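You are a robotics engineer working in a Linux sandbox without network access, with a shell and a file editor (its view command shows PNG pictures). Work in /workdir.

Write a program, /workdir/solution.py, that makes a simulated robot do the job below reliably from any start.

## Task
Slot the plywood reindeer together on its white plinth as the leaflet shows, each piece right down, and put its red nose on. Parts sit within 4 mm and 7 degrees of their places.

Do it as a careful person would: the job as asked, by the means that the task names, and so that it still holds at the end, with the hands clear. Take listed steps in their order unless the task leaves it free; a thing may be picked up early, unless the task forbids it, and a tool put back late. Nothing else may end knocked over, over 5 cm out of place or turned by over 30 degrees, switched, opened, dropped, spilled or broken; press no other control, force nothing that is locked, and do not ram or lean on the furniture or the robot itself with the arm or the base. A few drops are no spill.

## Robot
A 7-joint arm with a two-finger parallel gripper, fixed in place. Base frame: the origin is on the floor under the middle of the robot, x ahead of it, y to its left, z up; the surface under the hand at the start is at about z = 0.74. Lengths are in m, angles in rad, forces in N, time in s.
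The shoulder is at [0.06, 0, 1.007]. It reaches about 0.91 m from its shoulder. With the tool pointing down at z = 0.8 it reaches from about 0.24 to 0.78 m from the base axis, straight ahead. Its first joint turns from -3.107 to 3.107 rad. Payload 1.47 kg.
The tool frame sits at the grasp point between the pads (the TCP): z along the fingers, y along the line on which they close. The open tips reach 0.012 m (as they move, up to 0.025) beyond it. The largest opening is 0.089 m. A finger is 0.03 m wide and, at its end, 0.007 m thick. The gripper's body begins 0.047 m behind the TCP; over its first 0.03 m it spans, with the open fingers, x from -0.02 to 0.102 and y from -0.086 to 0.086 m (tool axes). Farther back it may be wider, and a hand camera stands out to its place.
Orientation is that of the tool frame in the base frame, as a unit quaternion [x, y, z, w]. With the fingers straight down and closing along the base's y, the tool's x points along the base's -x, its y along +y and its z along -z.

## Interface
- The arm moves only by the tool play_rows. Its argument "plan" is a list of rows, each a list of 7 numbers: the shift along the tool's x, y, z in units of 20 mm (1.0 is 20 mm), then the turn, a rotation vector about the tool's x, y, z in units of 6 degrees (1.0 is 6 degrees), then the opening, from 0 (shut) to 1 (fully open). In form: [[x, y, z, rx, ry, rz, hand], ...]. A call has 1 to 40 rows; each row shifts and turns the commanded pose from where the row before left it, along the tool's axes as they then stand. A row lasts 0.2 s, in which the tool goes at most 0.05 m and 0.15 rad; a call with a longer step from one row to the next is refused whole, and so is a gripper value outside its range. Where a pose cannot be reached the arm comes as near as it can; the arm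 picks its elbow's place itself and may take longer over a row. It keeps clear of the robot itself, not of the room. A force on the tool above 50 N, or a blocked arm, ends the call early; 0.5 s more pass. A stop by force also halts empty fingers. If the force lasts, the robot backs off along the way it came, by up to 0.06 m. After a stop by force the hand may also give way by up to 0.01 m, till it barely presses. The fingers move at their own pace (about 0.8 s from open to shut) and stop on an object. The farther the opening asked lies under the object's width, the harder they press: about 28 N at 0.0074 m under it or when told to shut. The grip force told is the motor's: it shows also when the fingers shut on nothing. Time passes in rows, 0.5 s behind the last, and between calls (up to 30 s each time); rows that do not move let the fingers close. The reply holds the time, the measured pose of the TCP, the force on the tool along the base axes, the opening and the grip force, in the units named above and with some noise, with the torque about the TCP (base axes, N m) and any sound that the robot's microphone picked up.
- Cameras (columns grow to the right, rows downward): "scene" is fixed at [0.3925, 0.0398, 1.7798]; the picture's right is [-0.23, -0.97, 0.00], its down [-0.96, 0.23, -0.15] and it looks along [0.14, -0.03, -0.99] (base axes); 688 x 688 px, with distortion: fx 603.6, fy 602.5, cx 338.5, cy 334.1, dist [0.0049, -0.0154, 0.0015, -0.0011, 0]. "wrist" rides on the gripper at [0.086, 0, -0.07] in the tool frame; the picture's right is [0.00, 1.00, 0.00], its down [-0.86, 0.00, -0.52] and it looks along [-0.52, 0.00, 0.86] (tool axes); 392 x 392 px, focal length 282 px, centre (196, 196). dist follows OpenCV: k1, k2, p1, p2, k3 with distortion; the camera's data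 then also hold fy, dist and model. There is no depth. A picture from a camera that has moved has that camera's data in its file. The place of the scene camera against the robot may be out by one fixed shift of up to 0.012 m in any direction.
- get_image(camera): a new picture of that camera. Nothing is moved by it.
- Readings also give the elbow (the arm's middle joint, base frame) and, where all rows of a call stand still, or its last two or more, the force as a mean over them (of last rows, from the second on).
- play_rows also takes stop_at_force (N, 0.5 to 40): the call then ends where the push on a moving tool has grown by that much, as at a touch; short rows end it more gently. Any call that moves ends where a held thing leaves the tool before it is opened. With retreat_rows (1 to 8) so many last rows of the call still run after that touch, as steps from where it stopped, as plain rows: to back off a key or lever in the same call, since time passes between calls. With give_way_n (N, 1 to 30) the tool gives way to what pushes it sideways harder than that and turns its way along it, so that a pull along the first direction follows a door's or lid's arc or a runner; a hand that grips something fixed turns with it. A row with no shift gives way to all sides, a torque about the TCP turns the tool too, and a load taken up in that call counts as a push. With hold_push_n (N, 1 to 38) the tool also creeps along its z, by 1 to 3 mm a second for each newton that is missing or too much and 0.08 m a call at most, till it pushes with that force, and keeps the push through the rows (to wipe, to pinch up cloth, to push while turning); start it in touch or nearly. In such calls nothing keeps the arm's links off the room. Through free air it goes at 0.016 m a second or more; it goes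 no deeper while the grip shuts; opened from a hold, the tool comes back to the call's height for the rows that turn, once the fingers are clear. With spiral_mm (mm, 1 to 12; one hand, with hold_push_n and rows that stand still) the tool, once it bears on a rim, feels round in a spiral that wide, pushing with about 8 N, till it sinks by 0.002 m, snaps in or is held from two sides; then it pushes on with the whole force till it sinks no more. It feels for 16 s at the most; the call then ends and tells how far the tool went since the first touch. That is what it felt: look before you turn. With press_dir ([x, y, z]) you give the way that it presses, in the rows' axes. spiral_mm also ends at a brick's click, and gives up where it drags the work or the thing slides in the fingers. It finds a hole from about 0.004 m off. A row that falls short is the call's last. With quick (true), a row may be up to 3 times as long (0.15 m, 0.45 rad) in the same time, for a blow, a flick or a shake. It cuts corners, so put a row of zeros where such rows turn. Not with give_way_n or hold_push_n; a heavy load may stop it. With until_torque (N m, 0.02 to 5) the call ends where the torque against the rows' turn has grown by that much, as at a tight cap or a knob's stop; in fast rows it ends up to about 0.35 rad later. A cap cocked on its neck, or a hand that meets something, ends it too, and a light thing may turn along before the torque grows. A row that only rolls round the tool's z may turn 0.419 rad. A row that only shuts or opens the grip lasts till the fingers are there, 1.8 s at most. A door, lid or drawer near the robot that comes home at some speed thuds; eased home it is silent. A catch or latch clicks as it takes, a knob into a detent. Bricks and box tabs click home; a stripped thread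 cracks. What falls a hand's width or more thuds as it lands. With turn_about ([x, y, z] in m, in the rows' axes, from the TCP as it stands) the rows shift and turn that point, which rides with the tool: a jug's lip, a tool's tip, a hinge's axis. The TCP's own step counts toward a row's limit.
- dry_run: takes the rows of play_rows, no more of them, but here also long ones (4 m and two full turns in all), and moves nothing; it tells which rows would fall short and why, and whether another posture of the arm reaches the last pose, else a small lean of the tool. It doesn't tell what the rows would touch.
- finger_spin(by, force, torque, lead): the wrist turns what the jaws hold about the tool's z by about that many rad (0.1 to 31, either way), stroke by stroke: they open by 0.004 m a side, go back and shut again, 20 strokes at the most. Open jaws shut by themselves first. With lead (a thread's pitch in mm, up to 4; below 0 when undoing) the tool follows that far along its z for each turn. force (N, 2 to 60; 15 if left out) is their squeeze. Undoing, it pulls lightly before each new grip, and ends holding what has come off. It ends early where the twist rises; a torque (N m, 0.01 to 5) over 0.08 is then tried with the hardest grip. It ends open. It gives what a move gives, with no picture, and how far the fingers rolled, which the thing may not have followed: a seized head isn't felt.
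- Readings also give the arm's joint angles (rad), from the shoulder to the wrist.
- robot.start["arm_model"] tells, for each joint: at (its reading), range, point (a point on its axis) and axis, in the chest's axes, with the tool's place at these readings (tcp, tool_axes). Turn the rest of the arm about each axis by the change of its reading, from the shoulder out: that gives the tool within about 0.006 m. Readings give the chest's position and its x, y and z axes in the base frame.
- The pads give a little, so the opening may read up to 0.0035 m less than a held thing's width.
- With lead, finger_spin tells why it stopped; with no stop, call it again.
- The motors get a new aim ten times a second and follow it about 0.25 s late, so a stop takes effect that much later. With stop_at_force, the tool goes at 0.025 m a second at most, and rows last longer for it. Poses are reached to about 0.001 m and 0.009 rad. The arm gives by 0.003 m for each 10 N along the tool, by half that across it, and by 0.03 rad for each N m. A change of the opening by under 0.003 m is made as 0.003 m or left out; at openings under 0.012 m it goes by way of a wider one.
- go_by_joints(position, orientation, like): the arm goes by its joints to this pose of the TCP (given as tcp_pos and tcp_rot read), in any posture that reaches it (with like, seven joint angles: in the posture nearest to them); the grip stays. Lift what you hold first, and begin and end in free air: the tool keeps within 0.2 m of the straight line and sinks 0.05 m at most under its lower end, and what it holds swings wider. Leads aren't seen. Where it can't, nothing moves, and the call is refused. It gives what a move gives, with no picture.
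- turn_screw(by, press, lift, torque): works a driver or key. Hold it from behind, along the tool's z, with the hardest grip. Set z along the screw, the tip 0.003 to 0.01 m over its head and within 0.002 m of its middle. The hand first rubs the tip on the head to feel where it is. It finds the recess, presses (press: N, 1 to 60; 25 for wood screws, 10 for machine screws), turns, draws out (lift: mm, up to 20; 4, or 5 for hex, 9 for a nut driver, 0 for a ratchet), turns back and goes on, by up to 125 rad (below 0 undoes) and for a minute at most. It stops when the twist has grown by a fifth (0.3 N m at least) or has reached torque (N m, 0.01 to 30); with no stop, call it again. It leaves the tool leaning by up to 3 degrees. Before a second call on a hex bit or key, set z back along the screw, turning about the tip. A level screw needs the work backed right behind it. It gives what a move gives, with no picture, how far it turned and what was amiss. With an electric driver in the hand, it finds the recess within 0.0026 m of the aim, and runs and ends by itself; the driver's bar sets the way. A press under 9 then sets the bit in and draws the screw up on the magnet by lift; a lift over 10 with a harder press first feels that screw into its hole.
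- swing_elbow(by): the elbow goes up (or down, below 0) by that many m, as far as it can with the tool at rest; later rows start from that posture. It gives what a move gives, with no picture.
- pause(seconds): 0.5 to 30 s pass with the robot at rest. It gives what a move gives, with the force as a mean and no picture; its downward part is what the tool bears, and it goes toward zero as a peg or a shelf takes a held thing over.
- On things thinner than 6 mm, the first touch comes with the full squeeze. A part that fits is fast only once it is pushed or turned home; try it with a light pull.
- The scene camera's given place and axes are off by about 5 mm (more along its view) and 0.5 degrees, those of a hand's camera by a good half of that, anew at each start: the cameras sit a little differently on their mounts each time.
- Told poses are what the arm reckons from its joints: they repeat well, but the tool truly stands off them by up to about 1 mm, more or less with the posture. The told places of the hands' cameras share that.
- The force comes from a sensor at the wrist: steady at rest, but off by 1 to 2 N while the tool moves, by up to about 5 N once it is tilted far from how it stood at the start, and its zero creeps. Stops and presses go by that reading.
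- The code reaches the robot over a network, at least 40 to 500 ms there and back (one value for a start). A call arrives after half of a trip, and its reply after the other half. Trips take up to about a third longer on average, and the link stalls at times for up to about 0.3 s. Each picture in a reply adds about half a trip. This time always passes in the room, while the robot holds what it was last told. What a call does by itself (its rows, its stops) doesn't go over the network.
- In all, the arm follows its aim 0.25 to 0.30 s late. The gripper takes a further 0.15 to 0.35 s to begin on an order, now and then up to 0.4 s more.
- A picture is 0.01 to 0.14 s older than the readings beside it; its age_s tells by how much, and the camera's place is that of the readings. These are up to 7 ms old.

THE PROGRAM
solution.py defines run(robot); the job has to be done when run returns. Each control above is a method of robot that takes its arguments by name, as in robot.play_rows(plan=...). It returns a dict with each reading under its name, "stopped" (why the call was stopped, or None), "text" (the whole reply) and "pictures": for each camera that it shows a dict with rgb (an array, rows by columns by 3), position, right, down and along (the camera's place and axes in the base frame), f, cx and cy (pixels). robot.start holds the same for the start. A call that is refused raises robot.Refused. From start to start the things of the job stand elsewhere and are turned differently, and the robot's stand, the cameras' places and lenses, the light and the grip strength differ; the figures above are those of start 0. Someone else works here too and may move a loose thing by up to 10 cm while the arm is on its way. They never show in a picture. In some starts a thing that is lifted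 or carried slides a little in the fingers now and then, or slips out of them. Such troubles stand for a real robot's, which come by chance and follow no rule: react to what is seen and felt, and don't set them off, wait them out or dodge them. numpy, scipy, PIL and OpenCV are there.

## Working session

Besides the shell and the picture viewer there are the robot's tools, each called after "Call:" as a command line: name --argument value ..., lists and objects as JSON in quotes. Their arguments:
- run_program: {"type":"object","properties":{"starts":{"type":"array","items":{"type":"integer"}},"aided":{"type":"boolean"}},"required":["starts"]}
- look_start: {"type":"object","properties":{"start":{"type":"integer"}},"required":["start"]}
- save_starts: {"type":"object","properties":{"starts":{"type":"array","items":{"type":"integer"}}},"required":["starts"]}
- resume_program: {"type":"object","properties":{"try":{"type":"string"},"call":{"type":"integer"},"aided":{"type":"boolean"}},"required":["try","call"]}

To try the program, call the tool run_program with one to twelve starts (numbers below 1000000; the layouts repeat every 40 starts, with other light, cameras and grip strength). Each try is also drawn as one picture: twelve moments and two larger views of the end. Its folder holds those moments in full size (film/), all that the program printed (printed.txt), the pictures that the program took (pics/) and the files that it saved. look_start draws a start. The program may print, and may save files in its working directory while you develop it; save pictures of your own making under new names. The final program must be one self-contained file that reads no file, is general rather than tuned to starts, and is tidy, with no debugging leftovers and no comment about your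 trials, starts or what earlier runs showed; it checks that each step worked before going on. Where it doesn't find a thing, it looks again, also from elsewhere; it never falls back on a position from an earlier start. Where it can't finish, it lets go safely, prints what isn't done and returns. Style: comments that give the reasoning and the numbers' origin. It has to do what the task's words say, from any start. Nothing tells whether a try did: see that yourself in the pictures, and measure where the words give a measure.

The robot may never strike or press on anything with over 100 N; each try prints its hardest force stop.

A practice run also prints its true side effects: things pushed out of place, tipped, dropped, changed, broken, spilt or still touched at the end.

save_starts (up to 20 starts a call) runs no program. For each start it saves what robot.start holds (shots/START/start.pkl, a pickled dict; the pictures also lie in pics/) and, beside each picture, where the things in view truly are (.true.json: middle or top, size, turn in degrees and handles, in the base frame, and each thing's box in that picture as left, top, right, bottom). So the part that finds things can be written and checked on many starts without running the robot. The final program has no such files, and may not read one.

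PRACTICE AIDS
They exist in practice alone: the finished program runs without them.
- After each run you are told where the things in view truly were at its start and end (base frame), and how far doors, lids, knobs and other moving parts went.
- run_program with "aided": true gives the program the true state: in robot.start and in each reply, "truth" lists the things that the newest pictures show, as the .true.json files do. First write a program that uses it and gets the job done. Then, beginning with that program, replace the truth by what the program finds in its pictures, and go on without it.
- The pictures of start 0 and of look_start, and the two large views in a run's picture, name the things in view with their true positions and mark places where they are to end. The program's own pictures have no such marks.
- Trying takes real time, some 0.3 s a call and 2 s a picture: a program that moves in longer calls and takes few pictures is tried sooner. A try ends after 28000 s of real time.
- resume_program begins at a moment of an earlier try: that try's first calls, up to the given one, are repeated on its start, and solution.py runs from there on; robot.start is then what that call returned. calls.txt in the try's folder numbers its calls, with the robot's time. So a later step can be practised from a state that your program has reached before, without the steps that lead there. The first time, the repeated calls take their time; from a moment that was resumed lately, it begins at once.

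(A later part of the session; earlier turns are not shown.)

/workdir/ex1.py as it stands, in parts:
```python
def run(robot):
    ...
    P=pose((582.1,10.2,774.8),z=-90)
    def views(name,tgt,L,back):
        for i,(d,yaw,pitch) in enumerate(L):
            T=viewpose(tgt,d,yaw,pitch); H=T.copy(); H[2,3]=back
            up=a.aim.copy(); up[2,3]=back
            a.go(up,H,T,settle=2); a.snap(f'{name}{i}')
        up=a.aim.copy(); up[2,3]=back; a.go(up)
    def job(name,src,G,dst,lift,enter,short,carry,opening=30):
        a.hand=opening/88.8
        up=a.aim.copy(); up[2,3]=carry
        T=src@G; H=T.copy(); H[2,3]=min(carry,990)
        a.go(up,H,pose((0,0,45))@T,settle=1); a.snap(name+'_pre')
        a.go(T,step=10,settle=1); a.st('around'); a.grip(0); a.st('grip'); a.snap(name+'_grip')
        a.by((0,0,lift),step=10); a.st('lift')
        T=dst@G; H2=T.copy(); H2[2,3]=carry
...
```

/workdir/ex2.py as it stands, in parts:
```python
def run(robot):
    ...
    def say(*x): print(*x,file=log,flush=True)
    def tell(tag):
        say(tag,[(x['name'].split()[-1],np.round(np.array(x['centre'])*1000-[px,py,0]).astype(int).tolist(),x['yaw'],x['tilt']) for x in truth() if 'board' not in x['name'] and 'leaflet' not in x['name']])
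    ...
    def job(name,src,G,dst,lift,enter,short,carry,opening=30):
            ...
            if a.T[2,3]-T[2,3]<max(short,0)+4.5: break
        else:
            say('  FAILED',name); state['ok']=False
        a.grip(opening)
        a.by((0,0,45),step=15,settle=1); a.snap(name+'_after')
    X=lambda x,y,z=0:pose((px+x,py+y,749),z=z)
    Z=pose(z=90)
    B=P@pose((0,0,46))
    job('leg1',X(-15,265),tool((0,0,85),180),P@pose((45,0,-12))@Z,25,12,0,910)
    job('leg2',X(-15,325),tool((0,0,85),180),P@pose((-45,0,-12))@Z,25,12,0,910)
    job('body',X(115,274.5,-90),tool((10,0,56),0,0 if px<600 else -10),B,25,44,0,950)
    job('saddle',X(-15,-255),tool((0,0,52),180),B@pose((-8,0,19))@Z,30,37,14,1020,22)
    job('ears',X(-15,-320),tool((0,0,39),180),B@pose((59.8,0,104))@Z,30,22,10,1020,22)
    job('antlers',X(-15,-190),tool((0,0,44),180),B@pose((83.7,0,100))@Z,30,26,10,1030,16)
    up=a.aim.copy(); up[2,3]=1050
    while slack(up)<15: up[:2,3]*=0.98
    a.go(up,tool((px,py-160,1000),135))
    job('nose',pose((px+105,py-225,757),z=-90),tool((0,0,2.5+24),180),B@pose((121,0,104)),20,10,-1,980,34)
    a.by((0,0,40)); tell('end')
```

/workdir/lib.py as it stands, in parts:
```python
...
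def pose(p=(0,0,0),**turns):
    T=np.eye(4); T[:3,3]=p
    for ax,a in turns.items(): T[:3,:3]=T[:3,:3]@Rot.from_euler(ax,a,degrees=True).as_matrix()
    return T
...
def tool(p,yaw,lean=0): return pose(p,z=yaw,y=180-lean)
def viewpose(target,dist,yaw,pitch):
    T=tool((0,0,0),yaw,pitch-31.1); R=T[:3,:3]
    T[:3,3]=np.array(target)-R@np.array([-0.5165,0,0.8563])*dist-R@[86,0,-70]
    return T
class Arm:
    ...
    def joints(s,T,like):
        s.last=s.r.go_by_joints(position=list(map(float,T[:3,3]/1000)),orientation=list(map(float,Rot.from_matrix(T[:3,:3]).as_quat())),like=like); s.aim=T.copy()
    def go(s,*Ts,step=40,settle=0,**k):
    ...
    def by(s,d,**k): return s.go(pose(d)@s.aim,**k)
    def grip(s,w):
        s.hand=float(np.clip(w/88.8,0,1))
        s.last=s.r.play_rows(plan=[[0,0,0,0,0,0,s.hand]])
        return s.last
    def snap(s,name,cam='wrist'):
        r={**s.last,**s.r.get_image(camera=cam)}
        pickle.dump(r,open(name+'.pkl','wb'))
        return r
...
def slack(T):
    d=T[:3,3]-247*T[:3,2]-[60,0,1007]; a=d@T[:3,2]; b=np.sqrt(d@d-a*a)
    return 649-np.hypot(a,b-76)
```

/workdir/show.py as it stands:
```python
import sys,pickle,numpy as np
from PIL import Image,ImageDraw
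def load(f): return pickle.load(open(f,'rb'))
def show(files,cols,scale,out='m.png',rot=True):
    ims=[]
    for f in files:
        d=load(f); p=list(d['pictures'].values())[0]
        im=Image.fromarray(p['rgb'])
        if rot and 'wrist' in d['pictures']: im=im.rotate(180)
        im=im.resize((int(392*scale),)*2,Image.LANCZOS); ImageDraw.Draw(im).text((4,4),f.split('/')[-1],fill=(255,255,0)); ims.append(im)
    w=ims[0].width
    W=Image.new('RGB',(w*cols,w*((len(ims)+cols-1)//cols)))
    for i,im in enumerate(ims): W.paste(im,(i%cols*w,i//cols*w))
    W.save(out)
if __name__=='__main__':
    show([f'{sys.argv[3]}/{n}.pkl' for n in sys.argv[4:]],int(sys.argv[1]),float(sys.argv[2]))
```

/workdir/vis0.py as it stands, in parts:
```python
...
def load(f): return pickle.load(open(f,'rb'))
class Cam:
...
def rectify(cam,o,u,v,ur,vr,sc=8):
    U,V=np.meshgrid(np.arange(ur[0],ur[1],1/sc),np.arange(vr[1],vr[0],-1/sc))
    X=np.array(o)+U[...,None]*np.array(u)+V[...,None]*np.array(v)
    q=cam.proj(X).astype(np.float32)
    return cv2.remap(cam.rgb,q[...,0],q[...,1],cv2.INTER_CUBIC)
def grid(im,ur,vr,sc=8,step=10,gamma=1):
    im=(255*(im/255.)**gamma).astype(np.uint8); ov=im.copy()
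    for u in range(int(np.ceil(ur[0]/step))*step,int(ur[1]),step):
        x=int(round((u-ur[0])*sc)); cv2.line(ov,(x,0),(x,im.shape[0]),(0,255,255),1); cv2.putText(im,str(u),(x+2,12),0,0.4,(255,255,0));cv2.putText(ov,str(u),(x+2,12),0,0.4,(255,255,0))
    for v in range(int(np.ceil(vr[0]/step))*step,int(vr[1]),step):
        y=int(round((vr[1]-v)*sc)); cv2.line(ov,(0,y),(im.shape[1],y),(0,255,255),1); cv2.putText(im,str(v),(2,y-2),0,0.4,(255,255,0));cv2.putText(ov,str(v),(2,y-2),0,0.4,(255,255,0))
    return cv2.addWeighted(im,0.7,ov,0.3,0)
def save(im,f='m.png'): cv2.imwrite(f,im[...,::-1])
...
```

Call:
run_program --starts '[4,5,7,8,9,10,11,12]' --aided true

```text
start 4: the program ran to its end; ended at 172 s after 134 calls; force stops 0; side effects: none; picture: runs/015_start4/film.png
truly, at the start (base frame, m): pair of reindeer legs middle [0.567, 0.385, 0.8], turned -90.0 degrees; pair of reindeer legs middle [0.567, 0.325, 0.8], turned -90.0 degrees; reindeer body middle [0.697, 0.312, 0.812], turned -90.0 degrees; reindeer saddle middle [0.567, -0.195, 0.772], turned -90.0 degrees; reindeer ears middle [0.567, -0.26, 0.764], turned -90.0 degrees; reindeer antlers middle [0.567, -0.13, 0.794], turned -90.0 degrees; reindeer nose middle [0.687, -0.165, 0.766], turned -90.0 degrees; reindeer plinth middle [0.582, 0.06, 0.762], turned -90.0 degrees; reindeer work board middle [0.637, 0.06, 0.752], turned -90.0 degrees; reindeer leaflet middle [0.896, 0.049, 0.873], turned -90.0 degrees
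truly, at the end (base frame, m): pair of reindeer legs middle [0.582, 0.105, 0.814], turned -90.0 degrees; pair of reindeer legs middle [0.581, 0.016, 0.814], turned -90.0 degrees; reindeer body middle [0.581, 0.037, 0.884], turned -90.0 degrees; reindeer saddle middle [0.582, 0.068, 0.865], turned -91.0 degrees; reindeer ears middle [0.581, 0.001, 0.94], turned -90.0 degrees; reindeer antlers middle [0.582, -0.024, 0.967], turned -90.0 degrees; reindeer nose middle [0.581, -0.062, 0.934], turned -90.0 degrees; reindeer plinth middle [0.582, 0.061, 0.762], turned -90.0 degrees; reindeer work board middle [0.637, 0.06, 0.752], turned -90.0 degrees; reindeer leaflet middle [0.896, 0.049, 0.873], turned -90.0 degrees

start 5: the program ran to its end; ended at 188 s after 132 calls; force stops 0; side effects: none; picture: runs/015_start5/film.png
truly, at the start (base frame, m): pair of reindeer legs middle [0.567, 0.385, 0.8], turned -90.0 degrees; pair of reindeer legs middle [0.567, 0.325, 0.8], turned -90.0 degrees; reindeer body middle [0.697, 0.312, 0.812], turned -90.0 degrees; reindeer saddle middle [0.567, -0.195, 0.772], turned -90.0 degrees; reindeer ears middle [0.567, -0.26, 0.764], turned -90.0 degrees; reindeer antlers middle [0.567, -0.13, 0.794], turned -90.0 degrees; reindeer nose middle [0.687, -0.165, 0.766], turned -90.0 degrees; reindeer plinth middle [0.582, 0.06, 0.762], turned -90.0 degrees
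truly, at the end (base frame, m): pair of reindeer legs middle [0.582, 0.105, 0.814], turned -90.0 degrees; pair of reindeer legs middle [0.581, 0.015, 0.814], turned -90.0 degrees; reindeer body middle [0.581, 0.037, 0.884], turned -90.0 degrees; reindeer saddle middle [0.582, 0.068, 0.865], turned -91.0 degrees; reindeer ears middle [0.581, 0.0, 0.94], turned -90.0 degrees; reindeer antlers middle [0.581, -0.024, 0.967], turned -90.0 degrees; reindeer nose middle [0.581, -0.063, 0.934], turned -90.0 degrees; reindeer plinth middle [0.581, 0.06, 0.762], turned -90.0 degrees; reindeer work board middle [0.637, 0.06, 0.752], turned -90.0 degrees; reindeer leaflet middle [0.896, 0.111, 0.873], turned -89.0 degrees

start 7: the program ran to its end; ended at 192 s after 132 calls; force stops 0; side effects: none; picture: runs/015_start7/film.png
truly, at the start (base frame, m): pair of reindeer legs middle [0.567, 0.285, 0.8], turned -90.0 degrees; pair of reindeer legs middle [0.567, 0.225, 0.8], turned -90.0 degrees; reindeer body middle [0.697, 0.212, 0.812], turned -90.0 degrees; reindeer saddle middle [0.567, -0.295, 0.772], turned -90.0 degrees; reindeer ears middle [0.567, -0.36, 0.764], turned -90.0 degrees; reindeer antlers middle [0.567, -0.23, 0.794], turned -90.0 degrees; reindeer nose middle [0.687, -0.265, 0.766], turned -90.0 degrees; reindeer plinth middle [0.582, -0.04, 0.762], turned -90.0 degrees; reindeer work board middle [0.637, -0.04, 0.752], turned -90.0 degrees
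truly, at the end (base frame, m): pair of reindeer legs middle [0.582, 0.004, 0.814], turned -90.0 degrees; pair of reindeer legs middle [0.581, -0.086, 0.814], turned -90.0 degrees; reindeer body middle [0.582, -0.064, 0.884], turned -90.0 degrees; reindeer saddle middle [0.582, -0.033, 0.865], turned -90.0 degrees; reindeer ears middle [0.582, -0.101, 0.94], turned -92.0 degrees; reindeer antlers middle [0.582, -0.125, 0.967], turned -90.0 degrees; reindeer nose middle [0.64, -0.491, 0.749], turned 1.0 degrees; reindeer plinth middle [0.582, -0.041, 0.762], turned -90.0 degrees; reindeer work board middle [0.637, -0.04, 0.752], turned -90.0 degrees; reindeer leaflet middle [0.892, -0.04, 0.873], turned -90.0 degrees

start 8: the program ran to its end; ended at 173 s after 125 calls; force stops 0; side effects: none; picture: runs/015_start8/film.png
truly, at the start (base frame, m): pair of reindeer legs middle [0.567, 0.335, 0.8], turned -90.0 degrees; pair of reindeer legs middle [0.567, 0.275, 0.8], turned -90.0 degrees; reindeer body middle [0.697, 0.262, 0.812], turned -90.0 degrees; reindeer saddle middle [0.567, -0.245, 0.772], turned -90.0 degrees; reindeer ears middle [0.567, -0.31, 0.764], turned -90.0 degrees; reindeer antlers middle [0.567, -0.18, 0.794], turned -90.0 degrees; reindeer nose middle [0.687, -0.215, 0.766], turned -90.0 degrees; reindeer plinth middle [0.582, 0.01, 0.762], turned -90.0 degrees; reindeer work board middle [0.637, 0.01, 0.752], turned -90.0 degrees
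truly, at the end (base frame, m): pair of reindeer legs middle [0.582, 0.055, 0.814], turned -90.0 degrees; pair of reindeer legs middle [0.582, -0.035, 0.814], turned -90.0 degrees; reindeer body middle [0.582, -0.013, 0.884], turned -90.0 degrees; reindeer saddle middle [0.582, 0.018, 0.865], turned -90.0 degrees; reindeer ears middle [0.582, -0.05, 0.94], turned -90.0 degrees; reindeer antlers middle [0.582, -0.074, 0.967], turned -90.0 degrees; reindeer nose middle [0.572, -0.119, 0.759], turned -22.0 degrees; reindeer plinth middle [0.582, 0.01, 0.762], turned -90.0 degrees; reindeer work board middle [0.637, 0.01, 0.752], turned -90.0 degrees; reindeer leaflet middle [0.895, 0.1, 0.873], turned -89.0 degrees

start 9: the program ran to its end; ended at 211 s after 134 calls; force stops 0; side effects: none; picture: runs/015_start9/film.png
truly, at the start (base frame, m): pair of reindeer legs middle [0.567, 0.285, 0.8], turned -90.0 degrees; pair of reindeer legs middle [0.567, 0.225, 0.8], turned -90.0 degrees; reindeer body middle [0.697, 0.212, 0.812], turned -90.0 degrees; reindeer saddle middle [0.567, -0.295, 0.772], turned -90.0 degrees; reindeer ears middle [0.567, -0.36, 0.764], turned -90.0 degrees; reindeer antlers middle [0.567, -0.23, 0.794], turned -90.0 degrees; reindeer nose middle [0.687, -0.265, 0.766], turned -90.0 degrees; reindeer plinth middle [0.582, -0.04, 0.762], turned -90.0 degrees; reindeer work board middle [0.637, -0.04, 0.752], turned -90.0 degrees
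truly, at the end (base frame, m): pair of reindeer legs middle [0.582, 0.004, 0.814], turned -90.0 degrees; pair of reindeer legs middle [0.582, -0.086, 0.814], turned -90.0 degrees; reindeer body middle [0.582, -0.064, 0.884], turned -90.0 degrees; reindeer saddle middle [0.582, -0.033, 0.865], turned -90.0 degrees; reindeer ears middle [0.582, -0.101, 0.94], turned -90.0 degrees; reindeer antlers middle [0.582, -0.125, 0.967], turned -90.0 degrees; reindeer nose middle [0.582, -0.163, 0.934], turned -90.0 degrees; reindeer plinth middle [0.582, -0.041, 0.762], turned -90.0 degrees; reindeer work board middle [0.637, -0.04, 0.752], turned -90.0 degrees; reindeer leaflet middle [0.9, -0.022, 0.873], turned -90.0 degrees

start 10: the program ran to its end; ended at 177 s after 134 calls; force stops 0; side effects: none; picture: runs/015_start10/film.png
truly, at the start (base frame, m): pair of reindeer legs middle [0.567, 0.335, 0.8], turned -90.0 degrees; pair of reindeer legs middle [0.567, 0.275, 0.8], turned -90.0 degrees; reindeer body middle [0.697, 0.262, 0.812], turned -90.0 degrees; reindeer saddle middle [0.567, -0.245, 0.772], turned -90.0 degrees; reindeer ears middle [0.567, -0.31, 0.764], turned -90.0 degrees; reindeer antlers middle [0.567, -0.18, 0.794], turned -90.0 degrees; reindeer nose middle [0.687, -0.215, 0.766], turned -90.0 degrees; reindeer plinth middle [0.582, 0.01, 0.762], turned -90.0 degrees; reindeer work board middle [0.637, 0.01, 0.752], turned -90.0 degrees
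truly, at the end (base frame, m): pair of reindeer legs middle [0.581, 0.057, 0.814], turned -90.0 degrees; pair of reindeer legs middle [0.581, -0.033, 0.814], turned -90.0 degrees; reindeer body middle [0.581, -0.011, 0.884], turned -90.0 degrees; reindeer saddle middle [0.581, 0.02, 0.865], turned -90.0 degrees; reindeer ears middle [0.581, -0.048, 0.94], turned -90.0 degrees; reindeer antlers middle [0.581, -0.072, 0.967], turned -90.0 degrees; reindeer nose middle [0.581, -0.111, 0.934], turned -91.0 degrees; reindeer plinth middle [0.581, 0.012, 0.762], turned -90.0 degrees; reindeer work board middle [0.636, 0.011, 0.752], turned -90.0 degrees; reindeer leaflet middle [0.893, 0.034, 0.873], turned -90.0 degrees

start 11: the program ran to its end; ended at 170 s after 132 calls; force stops 0; side effects: none; picture: runs/015_start11/film.png
truly, at the start (base frame, m): pair of reindeer legs middle [0.567, 0.235, 0.8], turned -90.0 degrees; pair of reindeer legs middle [0.567, 0.175, 0.8], turned -90.0 degrees; reindeer body middle [0.697, 0.162, 0.812], turned -90.0 degrees; reindeer saddle middle [0.567, -0.345, 0.772], turned -90.0 degrees; reindeer ears middle [0.567, -0.41, 0.764], turned -90.0 degrees; reindeer antlers middle [0.567, -0.28, 0.794], turned -90.0 degrees; reindeer nose middle [0.687, -0.315, 0.766], turned -90.0 degrees; reindeer plinth middle [0.582, -0.09, 0.762], turned -90.0 degrees; reindeer work board middle [0.637, -0.09, 0.752], turned -90.0 degrees
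truly, at the end (base frame, m): pair of reindeer legs middle [0.582, -0.045, 0.814], turned -90.0 degrees; pair of reindeer legs middle [0.582, -0.135, 0.814], turned -90.0 degrees; reindeer body middle [0.582, -0.113, 0.884], turned -90.0 degrees; reindeer saddle middle [0.582, -0.082, 0.865], turned -88.0 degrees; reindeer ears middle [0.582, -0.15, 0.94], turned -90.0 degrees; reindeer antlers middle [0.582, -0.174, 0.967], turned -90.0 degrees; reindeer nose middle [0.578, -0.202, 0.937], turned -105.0 degrees; reindeer plinth middle [0.582, -0.09, 0.762], turned -90.0 degrees; reindeer work board middle [0.637, -0.09, 0.752], turned -90.0 degrees; reindeer leaflet middle [0.892, -0.09, 0.873], turned -90.0 degrees

start 12: the program ran to its end; ended at 180 s after 132 calls; force stops 0; side effects: none; picture: runs/015_start12/film.png
truly, at the start (base frame, m): pair of reindeer legs middle [0.567, 0.335, 0.8], turned -90.0 degrees; pair of reindeer legs middle [0.567, 0.275, 0.8], turned -90.0 degrees; reindeer body middle [0.697, 0.262, 0.812], turned -90.0 degrees; reindeer saddle middle [0.567, -0.245, 0.772], turned -90.0 degrees; reindeer ears middle [0.567, -0.31, 0.764], turned -90.0 degrees; reindeer antlers middle [0.567, -0.18, 0.794], turned -90.0 degrees; reindeer nose middle [0.687, -0.215, 0.766], turned -90.0 degrees; reindeer plinth middle [0.582, 0.01, 0.762], turned -90.0 degrees
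truly, at the end (base frame, m): pair of reindeer legs middle [0.582, 0.056, 0.814], turned -90.0 degrees; pair of reindeer legs middle [0.582, -0.034, 0.814], turned -90.0 degrees; reindeer body middle [0.582, -0.012, 0.884], turned -90.0 degrees; reindeer saddle middle [0.582, 0.018, 0.865], turned -90.0 degrees; reindeer ears middle [0.582, -0.049, 0.94], turned -90.0 degrees; reindeer antlers middle [0.582, -0.074, 0.967], turned -90.0 degrees; reindeer nose middle [0.584, -0.101, 0.938], turned -87.0 degrees; reindeer plinth middle [0.582, 0.011, 0.762], turned -90.0 degrees; reindeer work board middle [0.637, 0.01, 0.752], turned -90.0 degrees; reindeer leaflet middle [0.899, 0.031, 0.873], turned -91.0 degrees
```

```bash
cd /workdir; for d in runs/015_*; do echo == $d; grep -v '^end' $d/log.txt | cut -c1-400; done
```

```text
== runs/015_start10
leg1 grip 21.5 [ -0.   0. -34.] (-90.0, 0)
leg2 grip 21.1 [  1.   0. -34.] (-90.0, 0)
body grip 20.9 [ -1. -11.   7.] (-90.0, 0)
saddle grip 20.9 [  0.   2. -28.] (-90.0, 0)
ears grip 20.6 [  0.   2. -22.] (-90.0, 1)
  slid 1 4.6 [ 0. -1. -0.] (-90.0, 0)
  slid 2 8.3 [-0. -0. -1.] (-90.0, 0)
  slid 3 9.7 [ 0. -0. -0.] (-90.0, 0)
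antlers grip 21.0 [-2.  0.  1.] (-90.0, 1)
  slid 0 1.4 [ 1. -1. -1.] (-90.0, 2)
  slid 1 4.4 [ 2. -0. -0.] (-90.0, 2)
  slid 2 6.5 [ 1. -0. -1.] (-90.0, 2)
  slid 3 7.9 [ 1. -0. -1.] (-90.0, 2)
nose grip 21.2 [ -1.  -0. -16.] (-90.0, 0)
  slid 0 2.4 [-0.  0. -3.] (-90.0, 4)
  slid 1 5.8 [ 1.  0. -4.] (-90.0, 4)
  slid 2 8.0 [ 0. -0. -3.] (-90.0, 4)
  slid 3 9.0 [ 0.  0. -2.] (-90.0, 4)
== runs/015_start11
leg1 grip 28.3 [  0.   0. -34.] (-90.0, 0)
leg2 grip 28.1 [  1.   0. -34.] (-90.0, 0)
body grip 27.7 [ -0. -11.   8.] (-90.0, 0)
saddle grip 27.9 [  1.  -0. -26.] (-90.0, 0)
ears grip 28.1 [  1.  -0. -20.] (-90.0, 1)
antlers grip 27.8 [-0. -0.  2.] (-90.0, 1)
nose grip 27.5 [ -0.   0. -15.] (-90.0, 0)
== runs/015_start12
leg1 grip 24.8 [ -0.   1. -34.] (-90.0, 1)
  slid 0 1.6 [0. 0. 0.] (-90.0, 0)
  slid 1 3.2 [1. 0. 1.] (-90.0, 0)
  slid 2 7.4 [1. 0. 1.] (-90.0, 0)
  slid 3 9.2 [ 1.  0. -0.] (-90.0, 0)
leg2 grip 25.0 [  0.   1. -34.] (-90.0, 1)
  slid 0 1.5 [-0. -0.  0.] (-90.0, 0)
  slid 1 3.1 [ 0. -0. -1.] (-90.0, 0)
  slid 2 7.2 [ 0. -1.  0.] (-90.0, 0)
  slid 3 9.0 [ 1.  0. -0.] (-90.0, 0)
body grip 24.1 [ -1. -12.   8.] (-90.0, 0)
saddle grip 24.1 [ -0.   1. -26.] (-90.0, 0)
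ears grip 24.8 [  0.   1. -20.] (-90.0, 1)
antlers grip 25.2 [-1.  1.  2.] (-90.0, 2)
nose grip 24.9 [  1.  -0. -15.] (-90.0, 1)
== runs/015_start4
leg1 grip 28.2 [  1.   1. -34.] (-90.0, 0)
leg2 grip 28.2 [  1.   0. -34.] (-90.0, 0)
body grip 27.7 [ -0. -12.   8.] (-90.0, 1)
  slid 0 1.4 [-1.  0. -1.] (-90.0, 0)
  slid 1 3.6 [-0. -0.  0.] (-90.0, 0)
  slid 2 7.2 [ 0. -1. -1.] (-90.0, 0)
  slid 3 8.4 [-0.  0. -0.] (-90.0, 0)
saddle grip 27.8 [  2.   0. -27.] (-90.0, 0)
ears grip 27.7 [  1.   1. -20.] (-90.0, 1)
antlers grip 27.9 [ 1. -0.  3.] (-90.0, 2)
nose grip 28.1 [  1.  -1. -15.] (-90.0, 0)
== runs/015_start5
leg1 grip 23.7 [  0.   0. -34.] (-90.0, 0)
leg2 grip 23.9 [  1.   0. -33.] (-90.0, 0)
body grip 24.0 [ -0. -12.   8.] (-90.0, 1)
  slid 0 1.7 [-0. -0.  1.] (-90.0, 0)
  slid 1 4.2 [ 0. -0.  0.] (-90.0, 0)
  slid 2 8.1 [ 0. -0.  1.] (-90.0, 0)
  slid 3 9.6 [0. 0. 0.] (-90.0, 0)
saddle grip 24.1 [  2.  -0. -27.] (-90.0, 0)
ears grip 23.8 [  2.   1. -20.] (-90.0, 1)
antlers grip 23.3 [-0.  0.  2.] (-90.0, 2)
nose grip 23.5 [ -0.  -1. -15.] (-90.0, 0)
== runs/015_start7
leg1 grip 27.7 [ -0.   0. -34.] (-90.0, 0)
leg2 grip 28.2 [  0.  -1. -34.] (-90.0, 0)
body grip 28.1 [  0. -11.   8.] (-90.0, 0)
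saddle grip 27.8 [  1.  -0. -26.] (-90.0, 1)
  slid 0 1.7 [ 0.  0. -1.] (-90.0, 0)
  slid 1 4.9 [0. 1. 1.] (-90.0, 0)
  slid 2 8.9 [0. 1. 0.] (-90.0, 0)
  slid 3 11.8 [ 0. -0. -0.] (-90.0, 0)
ears grip 27.5 [  0.  -0. -20.] (-90.0, 1)
  slid 2 9.3 [ 0. -1. -1.] (-90.0, 0)
  slid 3 11.0 [ 1. -0. -0.] (-90.0, 0)
antlers grip 28.3 [0. 0. 2.] (-90.0, 1)
nose grip 27.6 [  0.   1. -15.] (-90.0, 0)
== runs/015_start8
leg1 grip 28.2 [ -0.  -1. -34.] (-90.0, 0)
  slid 2 7.4 [ 1.  1. -5.] (-90.0, 0)
  slid 3 9.2 [-0.  1. -5.] (-90.0, 0)
leg2 grip 27.7 [  1.   0. -33.] (-90.0, 0)
body grip 27.4 [ -0. -12.   8.] (-90.0, 0)
saddle grip 27.7 [  0.   0. -27.] (-90.0, 0)
ears grip 28.0 [  0.   0. -20.] (-90.0, 1)
  slid 1 4.8 [-0. -1. -2.] (-90.0, 0)
  slid 2 8.6 [-1.  0. -3.] (-90.0, 0)
  slid 3 10.2 [-1. -0. -3.] (-90.0, 0)
antlers grip 27.9 [-2.  0.  2.] (-90.0, 1)
  slid 1 4.8 [  1.   0. -32.] (-90.0, 3)
  slid 2 7.0 [  2.  -0. -33.] (-90.0, 3)
  slid 3 8.6 [  1.  -0. -32.] (-90.0, 3)
nose grip 27.8 [  0.  -0. -15.] (-90.0, 0)
  STOP nose 1 4.2 [-11.   4. 172.] stopped in row 8: the held thing left the tool; th
  lost [('legs', [0, 45, 814], -90.0, 0), ('legs', [0, -45, 814], -90.0, 0), ('body', [0, -23, 884], -90.0, 0), ('saddle', [0, 8, 865], -90.0, 0), ('ears', [0, -60, 940], -90.0, 0), ('antlers', [0, -84, 967], -90.0, 0), ('nose', [-10, -129, 759], -22.0, 56), ('plinth', [0, 0, 762], -90.0, 0)]
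== runs/015_start9
leg1 grip 24.1 [ -0.   0. -34.] (-90.0, 0)
leg2 grip 23.8 [  1.  -0. -34.] (-90.0, 0)
body grip 24.1 [  0. -12.   7.] (-90.0, 0)
saddle grip 24.1 [  1.  -0. -28.] (-90.0, 1)
  slid 0 2.0 [1. 0. 0.] (-90.0, 0)
  slid 1 5.4 [-0.  0.  1.] (-90.0, 0)
  slid 2 9.7 [-0.  0.  0.] (-90.0, 0)
  slid 3 12.7 [1. 0. 0.] (-90.0, 0)
ears grip 23.7 [  1.  -1. -21.] (-90.0, 1)
antlers grip 23.7 [-0.  0.  2.] (-90.0, 0)
nose grip 24.2 [  0.  -0. -16.] (-90.0, 0)
```

```bash
cd /workdir && python3 - <<'E'
import pickle,numpy as np
d=pickle.load(open('shots/4/start.pkl','rb'))
print(d['arm_model']); print({k:v for k,v in d['pictures']['scene'].items() if k!='rgb'}); print({k:v for k,v in d['pictures']['wrist'].items() if k!='rgb'})
E
python3 - <<'E'
s=open('/workdir/ex2.py').read()
s=s.replace("    job('leg1'","""    def views(name,tgt,L,back):
        for i,(d,yaw,pitch) in enumerate(L):
            T=viewpose(tgt,d,yaw,pitch); H=T.copy(); H[2,3]=back
            up=a.aim.copy(); up[2,3]=back
            mid=tool((up[:3,3]+H[:3,3])/2,180)
            a.go(up,*([mid] if abs(yaw-state.get('yaw',180))>170 else []),H,T,settle=2); a.snap(f'{name}{i}'); state['yaw']=yaw
        up=a.aim.copy(); up[2,3]=back; a.go(up)
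    views('cal',(px,py,775),[(200,180,10),(200,180,35),(180,135,30),(200,90,35),(200,90,5),(180,225,30),(200,270,35)],930)
    views('rackL',(px-15,py+295,790),[(200,180,25),(200,130,45),(220,90,50)],960)
    views('rackB',(px+115,py+250,800),[(220,90,30),(230,45,45)],980)
    views('rackS',(px-15,py-255,770),[(200,180,25),(200,225,45),(200,270,50)],960)
    views('rackN',(px+105,py-225,765),[(130,180,35),(130,90,45)],900)
    job('leg1'""")
s=s.replace("    a.by((0,0,40)); tell('end')","""    a.by((0,0,40)); tell('end')
    a.hand=1; a.go(tool((px,py-160,1070),90))
    views('front',(px,py-80,960),[(200,90,65),(170,90,45),(200,60,60),(200,120,55)],1070)
    views('nose',(px,py-121,930),[(150,45,65),(150,20,70)],1070)
    views('side',(px,py-20,890),[(260,20,65)],1070)
    a.go(tool((px-50,py,1070),120))
    views('back',(px,py-10,900),[(190,270,55),(190,235,55),(170,300,55)],1070)
    views('head',(px,py-60,950),[(160,270,60)],1070)
    a.go(tool((px-50,py,1070),180))
    views('emptyL',(px+50,py+280,760),[(220,180,10),(200,90,45),(200,150,45)],1070)
    views('emptyS',(px+30,py-250,760),[(200,180,10),(180,225,45),(160,270,50)],1070)
    views('block',(px+105,py-225,760),[(130,180,35),(130,90,55)],900)
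    a.go(tool((500,py-225,1070),180))
    r=robot.dry_run(plan=[[0,0,-2,0,0,0,1],[0,0,0,0,0,10,1]]); say(r)
    r=robot.dry_run(plan=[[-30,0,0,0,0,0,1],[0,0,0,0,0,35,1]]); say(r)
    for j,T in enumerate([tool((600,60,1330),180,-90),tool((600,60,1330),180,-90)@pose(z=90)]):
        a.joints(T,[0,-0.3,0,1.5,0,0.3,j*1.5])
        for w in (89,60,30,9):
            a.grip(w); a.snap(f'g{j}_{w}','scene')
    for w in (89,75,60,45,30,20,10,0):
        a.grip(w); a.snap(f'w{w}')
""")
open('/workdir/ex3.py','w').write(s)
E
cat lib.py ex3.py > solution.py
```

```text
{'at': [1.58668, -0.57456, -1.24477, 1.96297, -0.55222, 1.41145, -2.64487], 'range': [[-3.05433, 3.05433], [-2.02458, 2.05949], [-3.05433, 3.05433], [-0.05236, 3.15905], [-3.05433, 3.05433], [-1.65806, 3.10669], [-3.05433, 3.05433]], 'point': [[0.06, 0.0, 0.0], [0.06, 0.0, 0.0], [0.0625, -0.1592, 0.246], [0.112, -0.1443, 0.2551], [0.4379, -0.0139, 0.2656], [0.4379, -0.0139, 0.2656], [0.5048, 0.022, 0.1685]], 'axis': [[0.0, 0.0, 1.0], [-0.9999, -0.0158, 0.0], [0.0086, -0.5433, 0.8395], [-0.3328, 0.7901, 0.5148], [0.8681, 0.4699, -0.16], [-0.4766, 0.8791, -0.0036], [0.0006, -0.0038, -1.0]], 'slides': [False, False, False, False, False, False, False], 'tcp': [0.5048, 0.0214, 0.0187], 'tool_axes': [[-1.0, 0.0, -0.0006], [0.0, 1.0, -0.0038], [0.0006, -0.0038, -1.0]]}
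{'position': array([ 0.3696, -0.013 ,  1.7677]), 'right': array([ 0.6431, -0.7657,  0.    ]), 'down': array([-0.7549, -0.634 , -0.168 ]), 'along': array([ 0.1287,  0.1081, -0.9858]), 'f': 626.2, 'cx': 338.5, 'cy': 334.1, 'fy': 625.1, 'dist': array([ 0.0049, -0.0154,  0.0015, -0.0011,  0.    ]), 'model': 'radial', 'age_s': 0.111}
{'position': array([0.4194, 0.0204, 1.0961]), 'right': array([ 4.0e-04,  1.0e+00, -3.5e-03]), 'down': array([0.8553, 0.0014, 0.5181]), 'along': array([ 0.5181, -0.0031, -0.8553]), 'f': 281.5, 'cx': 196.0, 'cy': 196.0, 'age_s': 0.034}
```

Call:
run_program --starts '[4]' --aided true

```text
start 4: the program ran to its end; ended at 43 s after 26 calls; force stops 0; side effects: none; picture: runs/016_start4/film.png
truly, at the start (base frame, m): pair of reindeer legs middle [0.567, 0.385, 0.8], turned -90.0 degrees; pair of reindeer legs middle [0.567, 0.325, 0.8], turned -90.0 degrees; reindeer body middle [0.697, 0.312, 0.812], turned -90.0 degrees; reindeer saddle middle [0.567, -0.195, 0.772], turned -90.0 degrees; reindeer ears middle [0.567, -0.26, 0.764], turned -90.0 degrees; reindeer antlers middle [0.567, -0.13, 0.794], turned -90.0 degrees; reindeer nose middle [0.687, -0.165, 0.766], turned -90.0 degrees; reindeer plinth middle [0.582, 0.06, 0.762], turned -90.0 degrees; reindeer work board middle [0.637, 0.06, 0.752], turned -90.0 degrees; reindeer leaflet middle [0.896, 0.049, 0.873], turned -90.0 degrees
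truly, at the end (base frame, m): pair of reindeer legs middle [0.567, 0.385, 0.8], turned -90.0 degrees; pair of reindeer legs middle [0.567, 0.325, 0.8], turned -90.0 degrees; reindeer body middle [0.697, 0.312, 0.812], turned -90.0 degrees; reindeer saddle middle [0.567, -0.195, 0.772], turned -90.0 degrees; reindeer ears middle [0.567, -0.26, 0.764], turned -90.0 degrees; reindeer antlers middle [0.567, -0.13, 0.794], turned -90.0 degrees; reindeer nose middle [0.687, -0.165, 0.766], turned -90.0 degrees; reindeer work board middle [0.637, 0.06, 0.752], turned -90.0 degrees; reindeer plinth middle [0.582, 0.06, 0.762], turned -90.0 degrees; reindeer leaflet middle [0.896, 0.049, 0.873], turned -90.0 degrees
t: 42.5
tcp_pos: [0.6859, 0.285, 0.9796]
tcp_rot: [0.708, -0.707, -0.004, -0.004]
ft_force: [0.0, -0.1, 0.1]
wrist_torque: [0.02, 0.01, -0.01]
width: 0.0888
grip_force: 0.0
joint angles: [0.445, 1.026, -0.093, 0.443, 0.087, 1.669, 1.977]
elbow: [0.3129, 0.115, 1.1141]
out of reach, approached as far as the arm can: row 5 (row 5: the arm is stretched; short by 0.011 m and 0.035 rad)
joints allow a turn about the tool's z of: [1.047, -5.061]
chest position: [-0.0001, 0.0001, 1.0069]
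chest axes: [[1.0, 0.0, 0.0], [0.0, 1.0, 0.0], [0.0, 0.0, 1.0]] [[-2.22003685e-16 -1.00000000e+00 -4.26268851e-18  6.97000000e+02]
 [-9.99815712e-01  2.22044605e-16 -1.91974424e-02  2.84647800e+02]
 [ 1.91974424e-02  0.00000000e+00 -9.99815712e-01  9.18894608e+02]
 [ 0.00000000e+00  0.00000000e+00  0.00000000e+00  1.00000000e+00]]
```

```bash
cd /workdir && python3 - <<'E'
s=open('/workdir/ex3.py').read()
s=s.replace("""            up=a.aim.copy(); up[2,3]=back
            mid""","""            up=a.aim.copy(); up[2,3]=back
            if slack(T)<5: say('skip',name,i); continue
            for X_ in (up,H):
                while slack(X_)<15: X_[:2,3]*=0.98
            mid""").replace("""        up=a.aim.copy(); up[2,3]=back; a.go(up)
    views('cal'""","""        up=a.aim.copy(); up[2,3]=back
        while slack(up)<15: up[:2,3]*=0.98
        a.go(up)
    views('cal'""")
open('/workdir/ex3.py','w').write(s)
E
cat lib.py ex3.py > solution.py
```

```text
(no output)
```

Call:
run_program --starts '[4]' --aided true

```text
start 4: the program ran to its end; ended at 364 s after 257 calls; force stops 0; side effects: none; picture: runs/017_start4/film.png
truly, at the start (base frame, m): pair of reindeer legs middle [0.567, 0.385, 0.8], turned -90.0 degrees; pair of reindeer legs middle [0.567, 0.325, 0.8], turned -90.0 degrees; reindeer body middle [0.697, 0.312, 0.812], turned -90.0 degrees; reindeer saddle middle [0.567, -0.195, 0.772], turned -90.0 degrees; reindeer ears middle [0.567, -0.26, 0.764], turned -90.0 degrees; reindeer antlers middle [0.567, -0.13, 0.794], turned -90.0 degrees; reindeer nose middle [0.687, -0.165, 0.766], turned -90.0 degrees; reindeer plinth middle [0.582, 0.06, 0.762], turned -90.0 degrees; reindeer work board middle [0.637,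 0.06, 0.752], turned -90.0 degrees; reindeer leaflet middle [0.896, 0.049, 0.873], turned -90.0 degrees
truly, at the end (base frame, m): pair of reindeer legs middle [0.582, 0.016, 0.814], turned -90.0 degrees; reindeer body middle [0.582, 0.038, 0.884], turned -90.0 degrees; reindeer ears middle [0.582, 0.001, 0.94], turned -90.0 degrees; reindeer antlers middle [0.582, -0.023, 0.967], turned -90.0 degrees; reindeer nose middle [0.582, -0.062, 0.934], turned -81.0 degrees
```

```bash
cd /workdir && cut -c1-900 runs/017_start4/log.txt; ls runs/017_start4
```

```text
leg1 grip 27.7 [ -1.   1. -34.] (-90.0, 0)
leg2 grip 27.9 [  0.   1. -34.] (-90.0, 0)
body grip 28.1 [  0. -12.   7.] (-90.0, 0)
saddle grip 27.9 [  2.   1. -27.] (-90.0, 0)
ears grip 27.8 [  2.   1. -21.] (-90.0, 1)
antlers grip 28.4 [0. 0. 3.] (-90.0, 1)
nose grip 28.0 [  1.  -1. -15.] (-90.0, 0)
end [('legs', [0, 46, 814], -90.0, 0), ('legs', [0, -44, 814], -90.0, 0), ('body', [0, -22, 884], -90.0, 0), ('saddle', [0, 9, 865], -89.0, 0), ('ears', [0, -59, 940], -90.0, 0), ('antlers', [0, -83, 967], -90.0, 0), ('nose', [0, -122, 934], -90.0, 0), ('plinth', [0, 1, 762], -90.0, 0)]
skip emptyL 2
{'stopped': None, 'text': 'every row is in reach', 'every row is in reach': '', 'truth': [{'name': 'pair of reindeer legs', 'centre': [0.582, 0.106, 0.814], 'size': [0.009, 0.084, 0.102], 'yaw': -90.0, 'tilt': 0, 'foot_top_z': [0.763, 0.865]}, {'name': 'pair of reindeer legs', 'centre': [0.582, 0.016, 0.814], 'size': [0.009, 0.084, 0.102], 'yaw': -90.0, 'tilt': 0, 'foot_top_z': [0.763, 0.865]}, {'name': 'reindeer body', 'centre': [0.582, 0.038, 0.884], 'size': [0.222, 0.009, 0.126], 'yaw': -90.0, 'tilt': 0, 'foot_top_z': [0.821, 0.947]}, {'name': 'reindeer saddle', 'centre': [0.582, 0.069, 0.865], 'size': [0.009,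 0.058, 0.046], 'yaw': -89.0, 'tilt': 0, 'foot_top_z': [0.842, 0.888]}, {'name': 'reindeer ears', 'centre': [0.582, 0.001, 0.94], 'size': [0.009, 0.089, 0.031], 'yaw': -90.0, 'tilt': 0, 'foot_top_z': [0.925, 0.956]}, {'name': 'reindeer antlers', 'centre': [0.582, -0.023, 0.967], 
{'stopped': None, 'text': 'every row is in reach', 'every row is in reach': '', 'truth': [{'name': 'pair of reindeer legs', 'centre': [0.582, 0.106, 0.814], 'size': [0.009, 0.084, 0.102], 'yaw': -90.0, 'tilt': 0, 'foot_top_z': [0.763, 0.865]}, {'name': 'pair of reindeer legs', 'centre': [0.582, 0.016, 0.814], 'size': [0.009, 0.084, 0.102], 'yaw': -90.0, 'tilt': 0, 'foot_top_z': [0.763, 0.865]}, {'name': 'reindeer body', 'centre': [0.582, 0.038, 0.884], 'size': [0.222, 0.009, 0.126], 'yaw': -90.0, 'tilt': 0, 'foot_top_z': [0.821, 0.947]}, {'name': 'reindeer saddle', 'centre': [0.582, 0.069, 0.865], 'size': [0.009, 0.058, 0.046], 'yaw': -89.0, 'tilt': 0, 'foot_top_z': [0.842, 0.888]}, {'name': 'reindeer ears', 'centre': [0.582, 0.001, 0.94], 'size': [0.009, 0.089, 0.031], 'yaw': -90.0, 'tilt': 0, 'foot_top_z': [0.925, 0.956]}, {'name': 'reindeer antlers', 'centre': [0.582, -0.023, 0.967], 
antlers_after.pkl
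antlers_grip.pkl
antlers_pre.pkl
antlers_w0.pkl
antlers_w1.pkl
antlers_w2.pkl
antlers_w3.pkl
back0.pkl
back1.pkl
back2.pkl
block0.pkl
block1.pkl
body_after.pkl
body_grip.pkl
body_pre.pkl
body_w0.pkl
body_w1.pkl
body_w2.pkl
body_w3.pkl
cal0.pkl
cal1.pkl
cal2.pkl
cal3.pkl
cal4.pkl
cal5.pkl
cal6.pkl
calls.txt
ears_after.pkl
ears_grip.pkl
ears_pre.pkl
ears_w0.pkl
ears_w1.pkl
ears_w2.pkl
ears_w3.pkl
emptyL0.pkl
emptyL1.pkl
emptyS0.pkl
emptyS1.pkl
emptyS2.pkl
film
film.png
front0.pkl
front1.pkl
front2.pkl
front3.pkl
g0_30.pkl
g0_60.pkl
g0_89.pkl
g0_9.pkl
g1_30.pkl
g1_60.pkl
g1_89.pkl
g1_9.pkl
head0.pkl
leg1_after.pkl
leg1_grip.pkl
leg1_pre.pkl
leg1_w0.pkl
leg1_w1.pkl
leg1_w2.pkl
leg1_w3.pkl
leg2_after.pkl
leg2_grip.pkl
leg2_pre.pkl
leg2_w0.pkl
leg2_w1.pkl
leg2_w2.pkl
leg2_w3.pkl
log.txt
nose0.pkl
nose1.pkl
nose_after.pkl
nose_grip.pkl
nose_pre.pkl
nose_w0.pkl
nose_w1.pkl
nose_w2.pkl
nose_w3.pkl
pics
printed.txt
rackB0.pkl
rackB1.pkl
rackL0.pkl
rackL1.pkl
rackL2.pkl
rackN0.pkl
rackN1.pkl
rackS0.pkl
rackS1.pkl
rackS2.pkl
saddle_after.pkl
saddle_grip.pkl
saddle_pre.pkl
saddle_w0.pkl
saddle_w1.pkl
saddle_w2.pkl
saddle_w3.pkl
side0.pkl
solution.py
w0.pkl
w10.pkl
w20.pkl
w30.pkl
w45.pkl
w60.pkl
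w75.pkl
w89.pkl
```

```bash
cd /workdir && python3 show.py 4 1.0 runs/017_start4 front0 front1 front2 front3 nose0 nose1 side0 back0 back1 back2 head0 emptyL0 emptyS0 emptyS1 block0 block1
```

```text
(no output)
```

View /workdir/m.png

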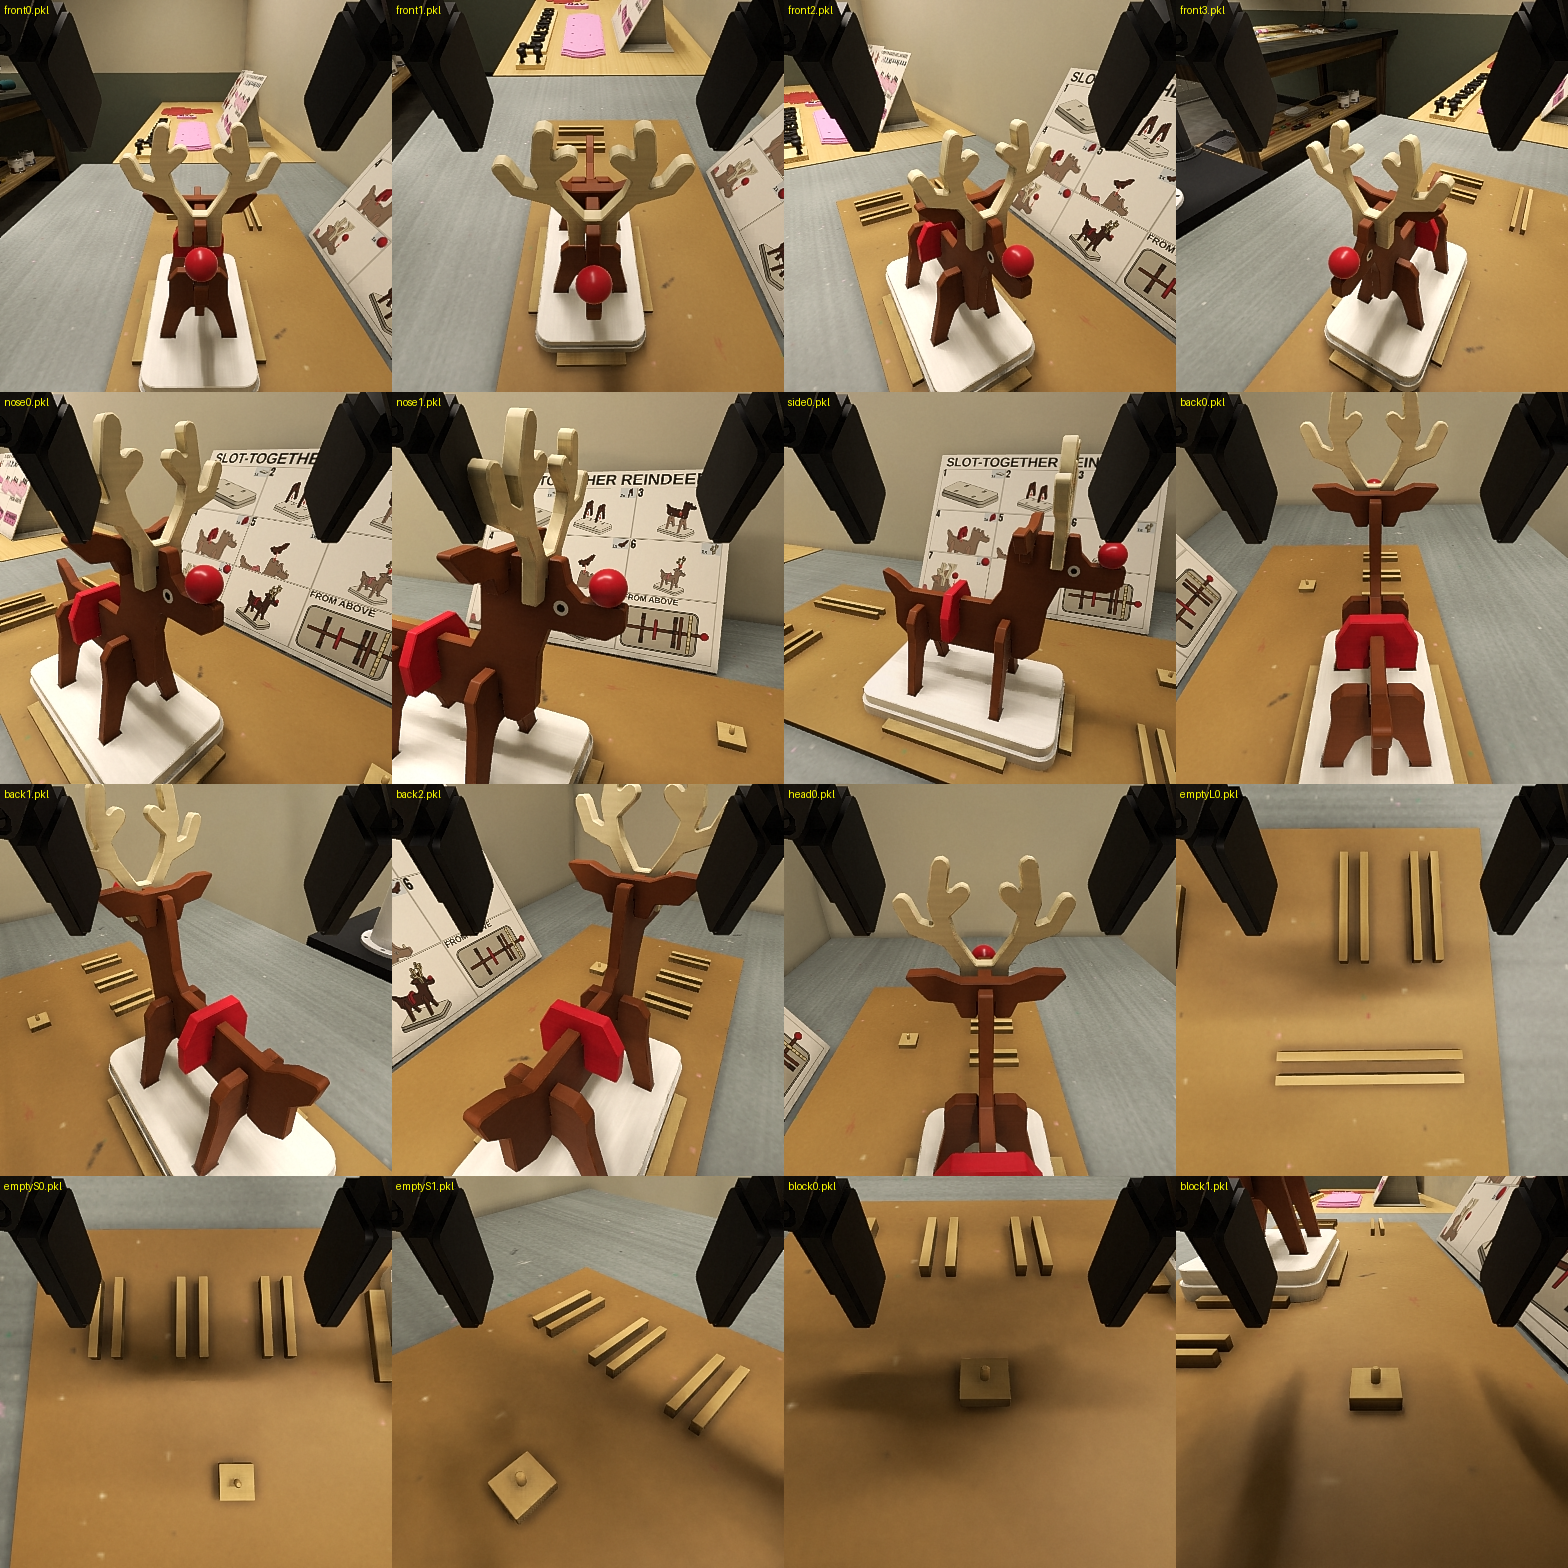

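```bash
cd /workdir && cat > t7.py <<'E'
from vis0 import *
def T_of(d):
    T=np.eye(4); T[:3,3]=np.array(d['tcp_pos'])*1000; T[:3,:3]=Rot.from_quat(d['tcp_rot']).as_matrix(); return T
ims=[]
for n in ['g0_89','g0_9','g1_89','g1_9']:
    d=load(f'runs/017_start4/{n}.pkl'); c=Cam(d['pictures']['scene']); T=T_of(d)
    print(n,T.round(2),d['width'],d['joint angles'])
    v=T[:3,1] if n[1]=='0' else T[:3,0]
    ur=(-300,50); vr=(-120,120)
    im=rectify(c,T[:3,3],T[:3,2],v,ur,vr,sc=2.2)
    ims.append(grid(im,ur,vr,sc=2.2,step=20,gamma=0.55))
save(np.vstack([np.hstack(ims[:2]),np.hstack(ims[2:])]))
E
python3 t7.py
```

```text
g0_89 [[-0.0000e+00  0.0000e+00  1.0000e+00  6.0010e+02]
 [ 0.0000e+00 -1.0000e+00  0.0000e+00  6.0100e+01]
 [ 1.0000e+00  0.0000e+00  0.0000e+00  1.3306e+03]
 [ 0.0000e+00  0.0000e+00  0.0000e+00  1.0000e+00]] 0.0888 [-0.616, -0.44, 0.524, 2.25, -0.401, -0.346, 0.597]
g0_9 [[-0.0000e+00  0.0000e+00  1.0000e+00  6.0010e+02]
 [ 0.0000e+00 -1.0000e+00  0.0000e+00  6.0100e+01]
 [ 1.0000e+00  0.0000e+00  0.0000e+00  1.3305e+03]
 [ 0.0000e+00  0.0000e+00  0.0000e+00  1.0000e+00]] 0.0096 [-0.616, -0.44, 0.524, 2.25, -0.401, -0.346, 0.597]
g1_89 [[ 0.0000e+00  0.0000e+00  1.0000e+00  6.0040e+02]
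 [-1.0000e+00  0.0000e+00  0.0000e+00  6.0000e+01]
 [-0.0000e+00 -1.0000e+00  0.0000e+00  1.3305e+03]
 [ 0.0000e+00  0.0000e+00  0.0000e+00  1.0000e+00]] 0.0888 [-0.093, -0.335, 0.333, 2.217, 0.637, -0.374, 1.077]
g1_9 [[ 0.0000e+00  0.0000e+00  1.0000e+00  6.0030e+02]
 [-1.0000e+00  0.0000e+00  0.0000e+00  6.0000e+01]
 [-0.0000e+00 -1.0000e+00  0.0000e+00  1.3305e+03]
 [ 0.0000e+00  0.0000e+00  0.0000e+00  1.0000e+00]] 0.0079 [-0.093, -0.335, 0.333, 2.217, 0.637, -0.374, 1.077]
```

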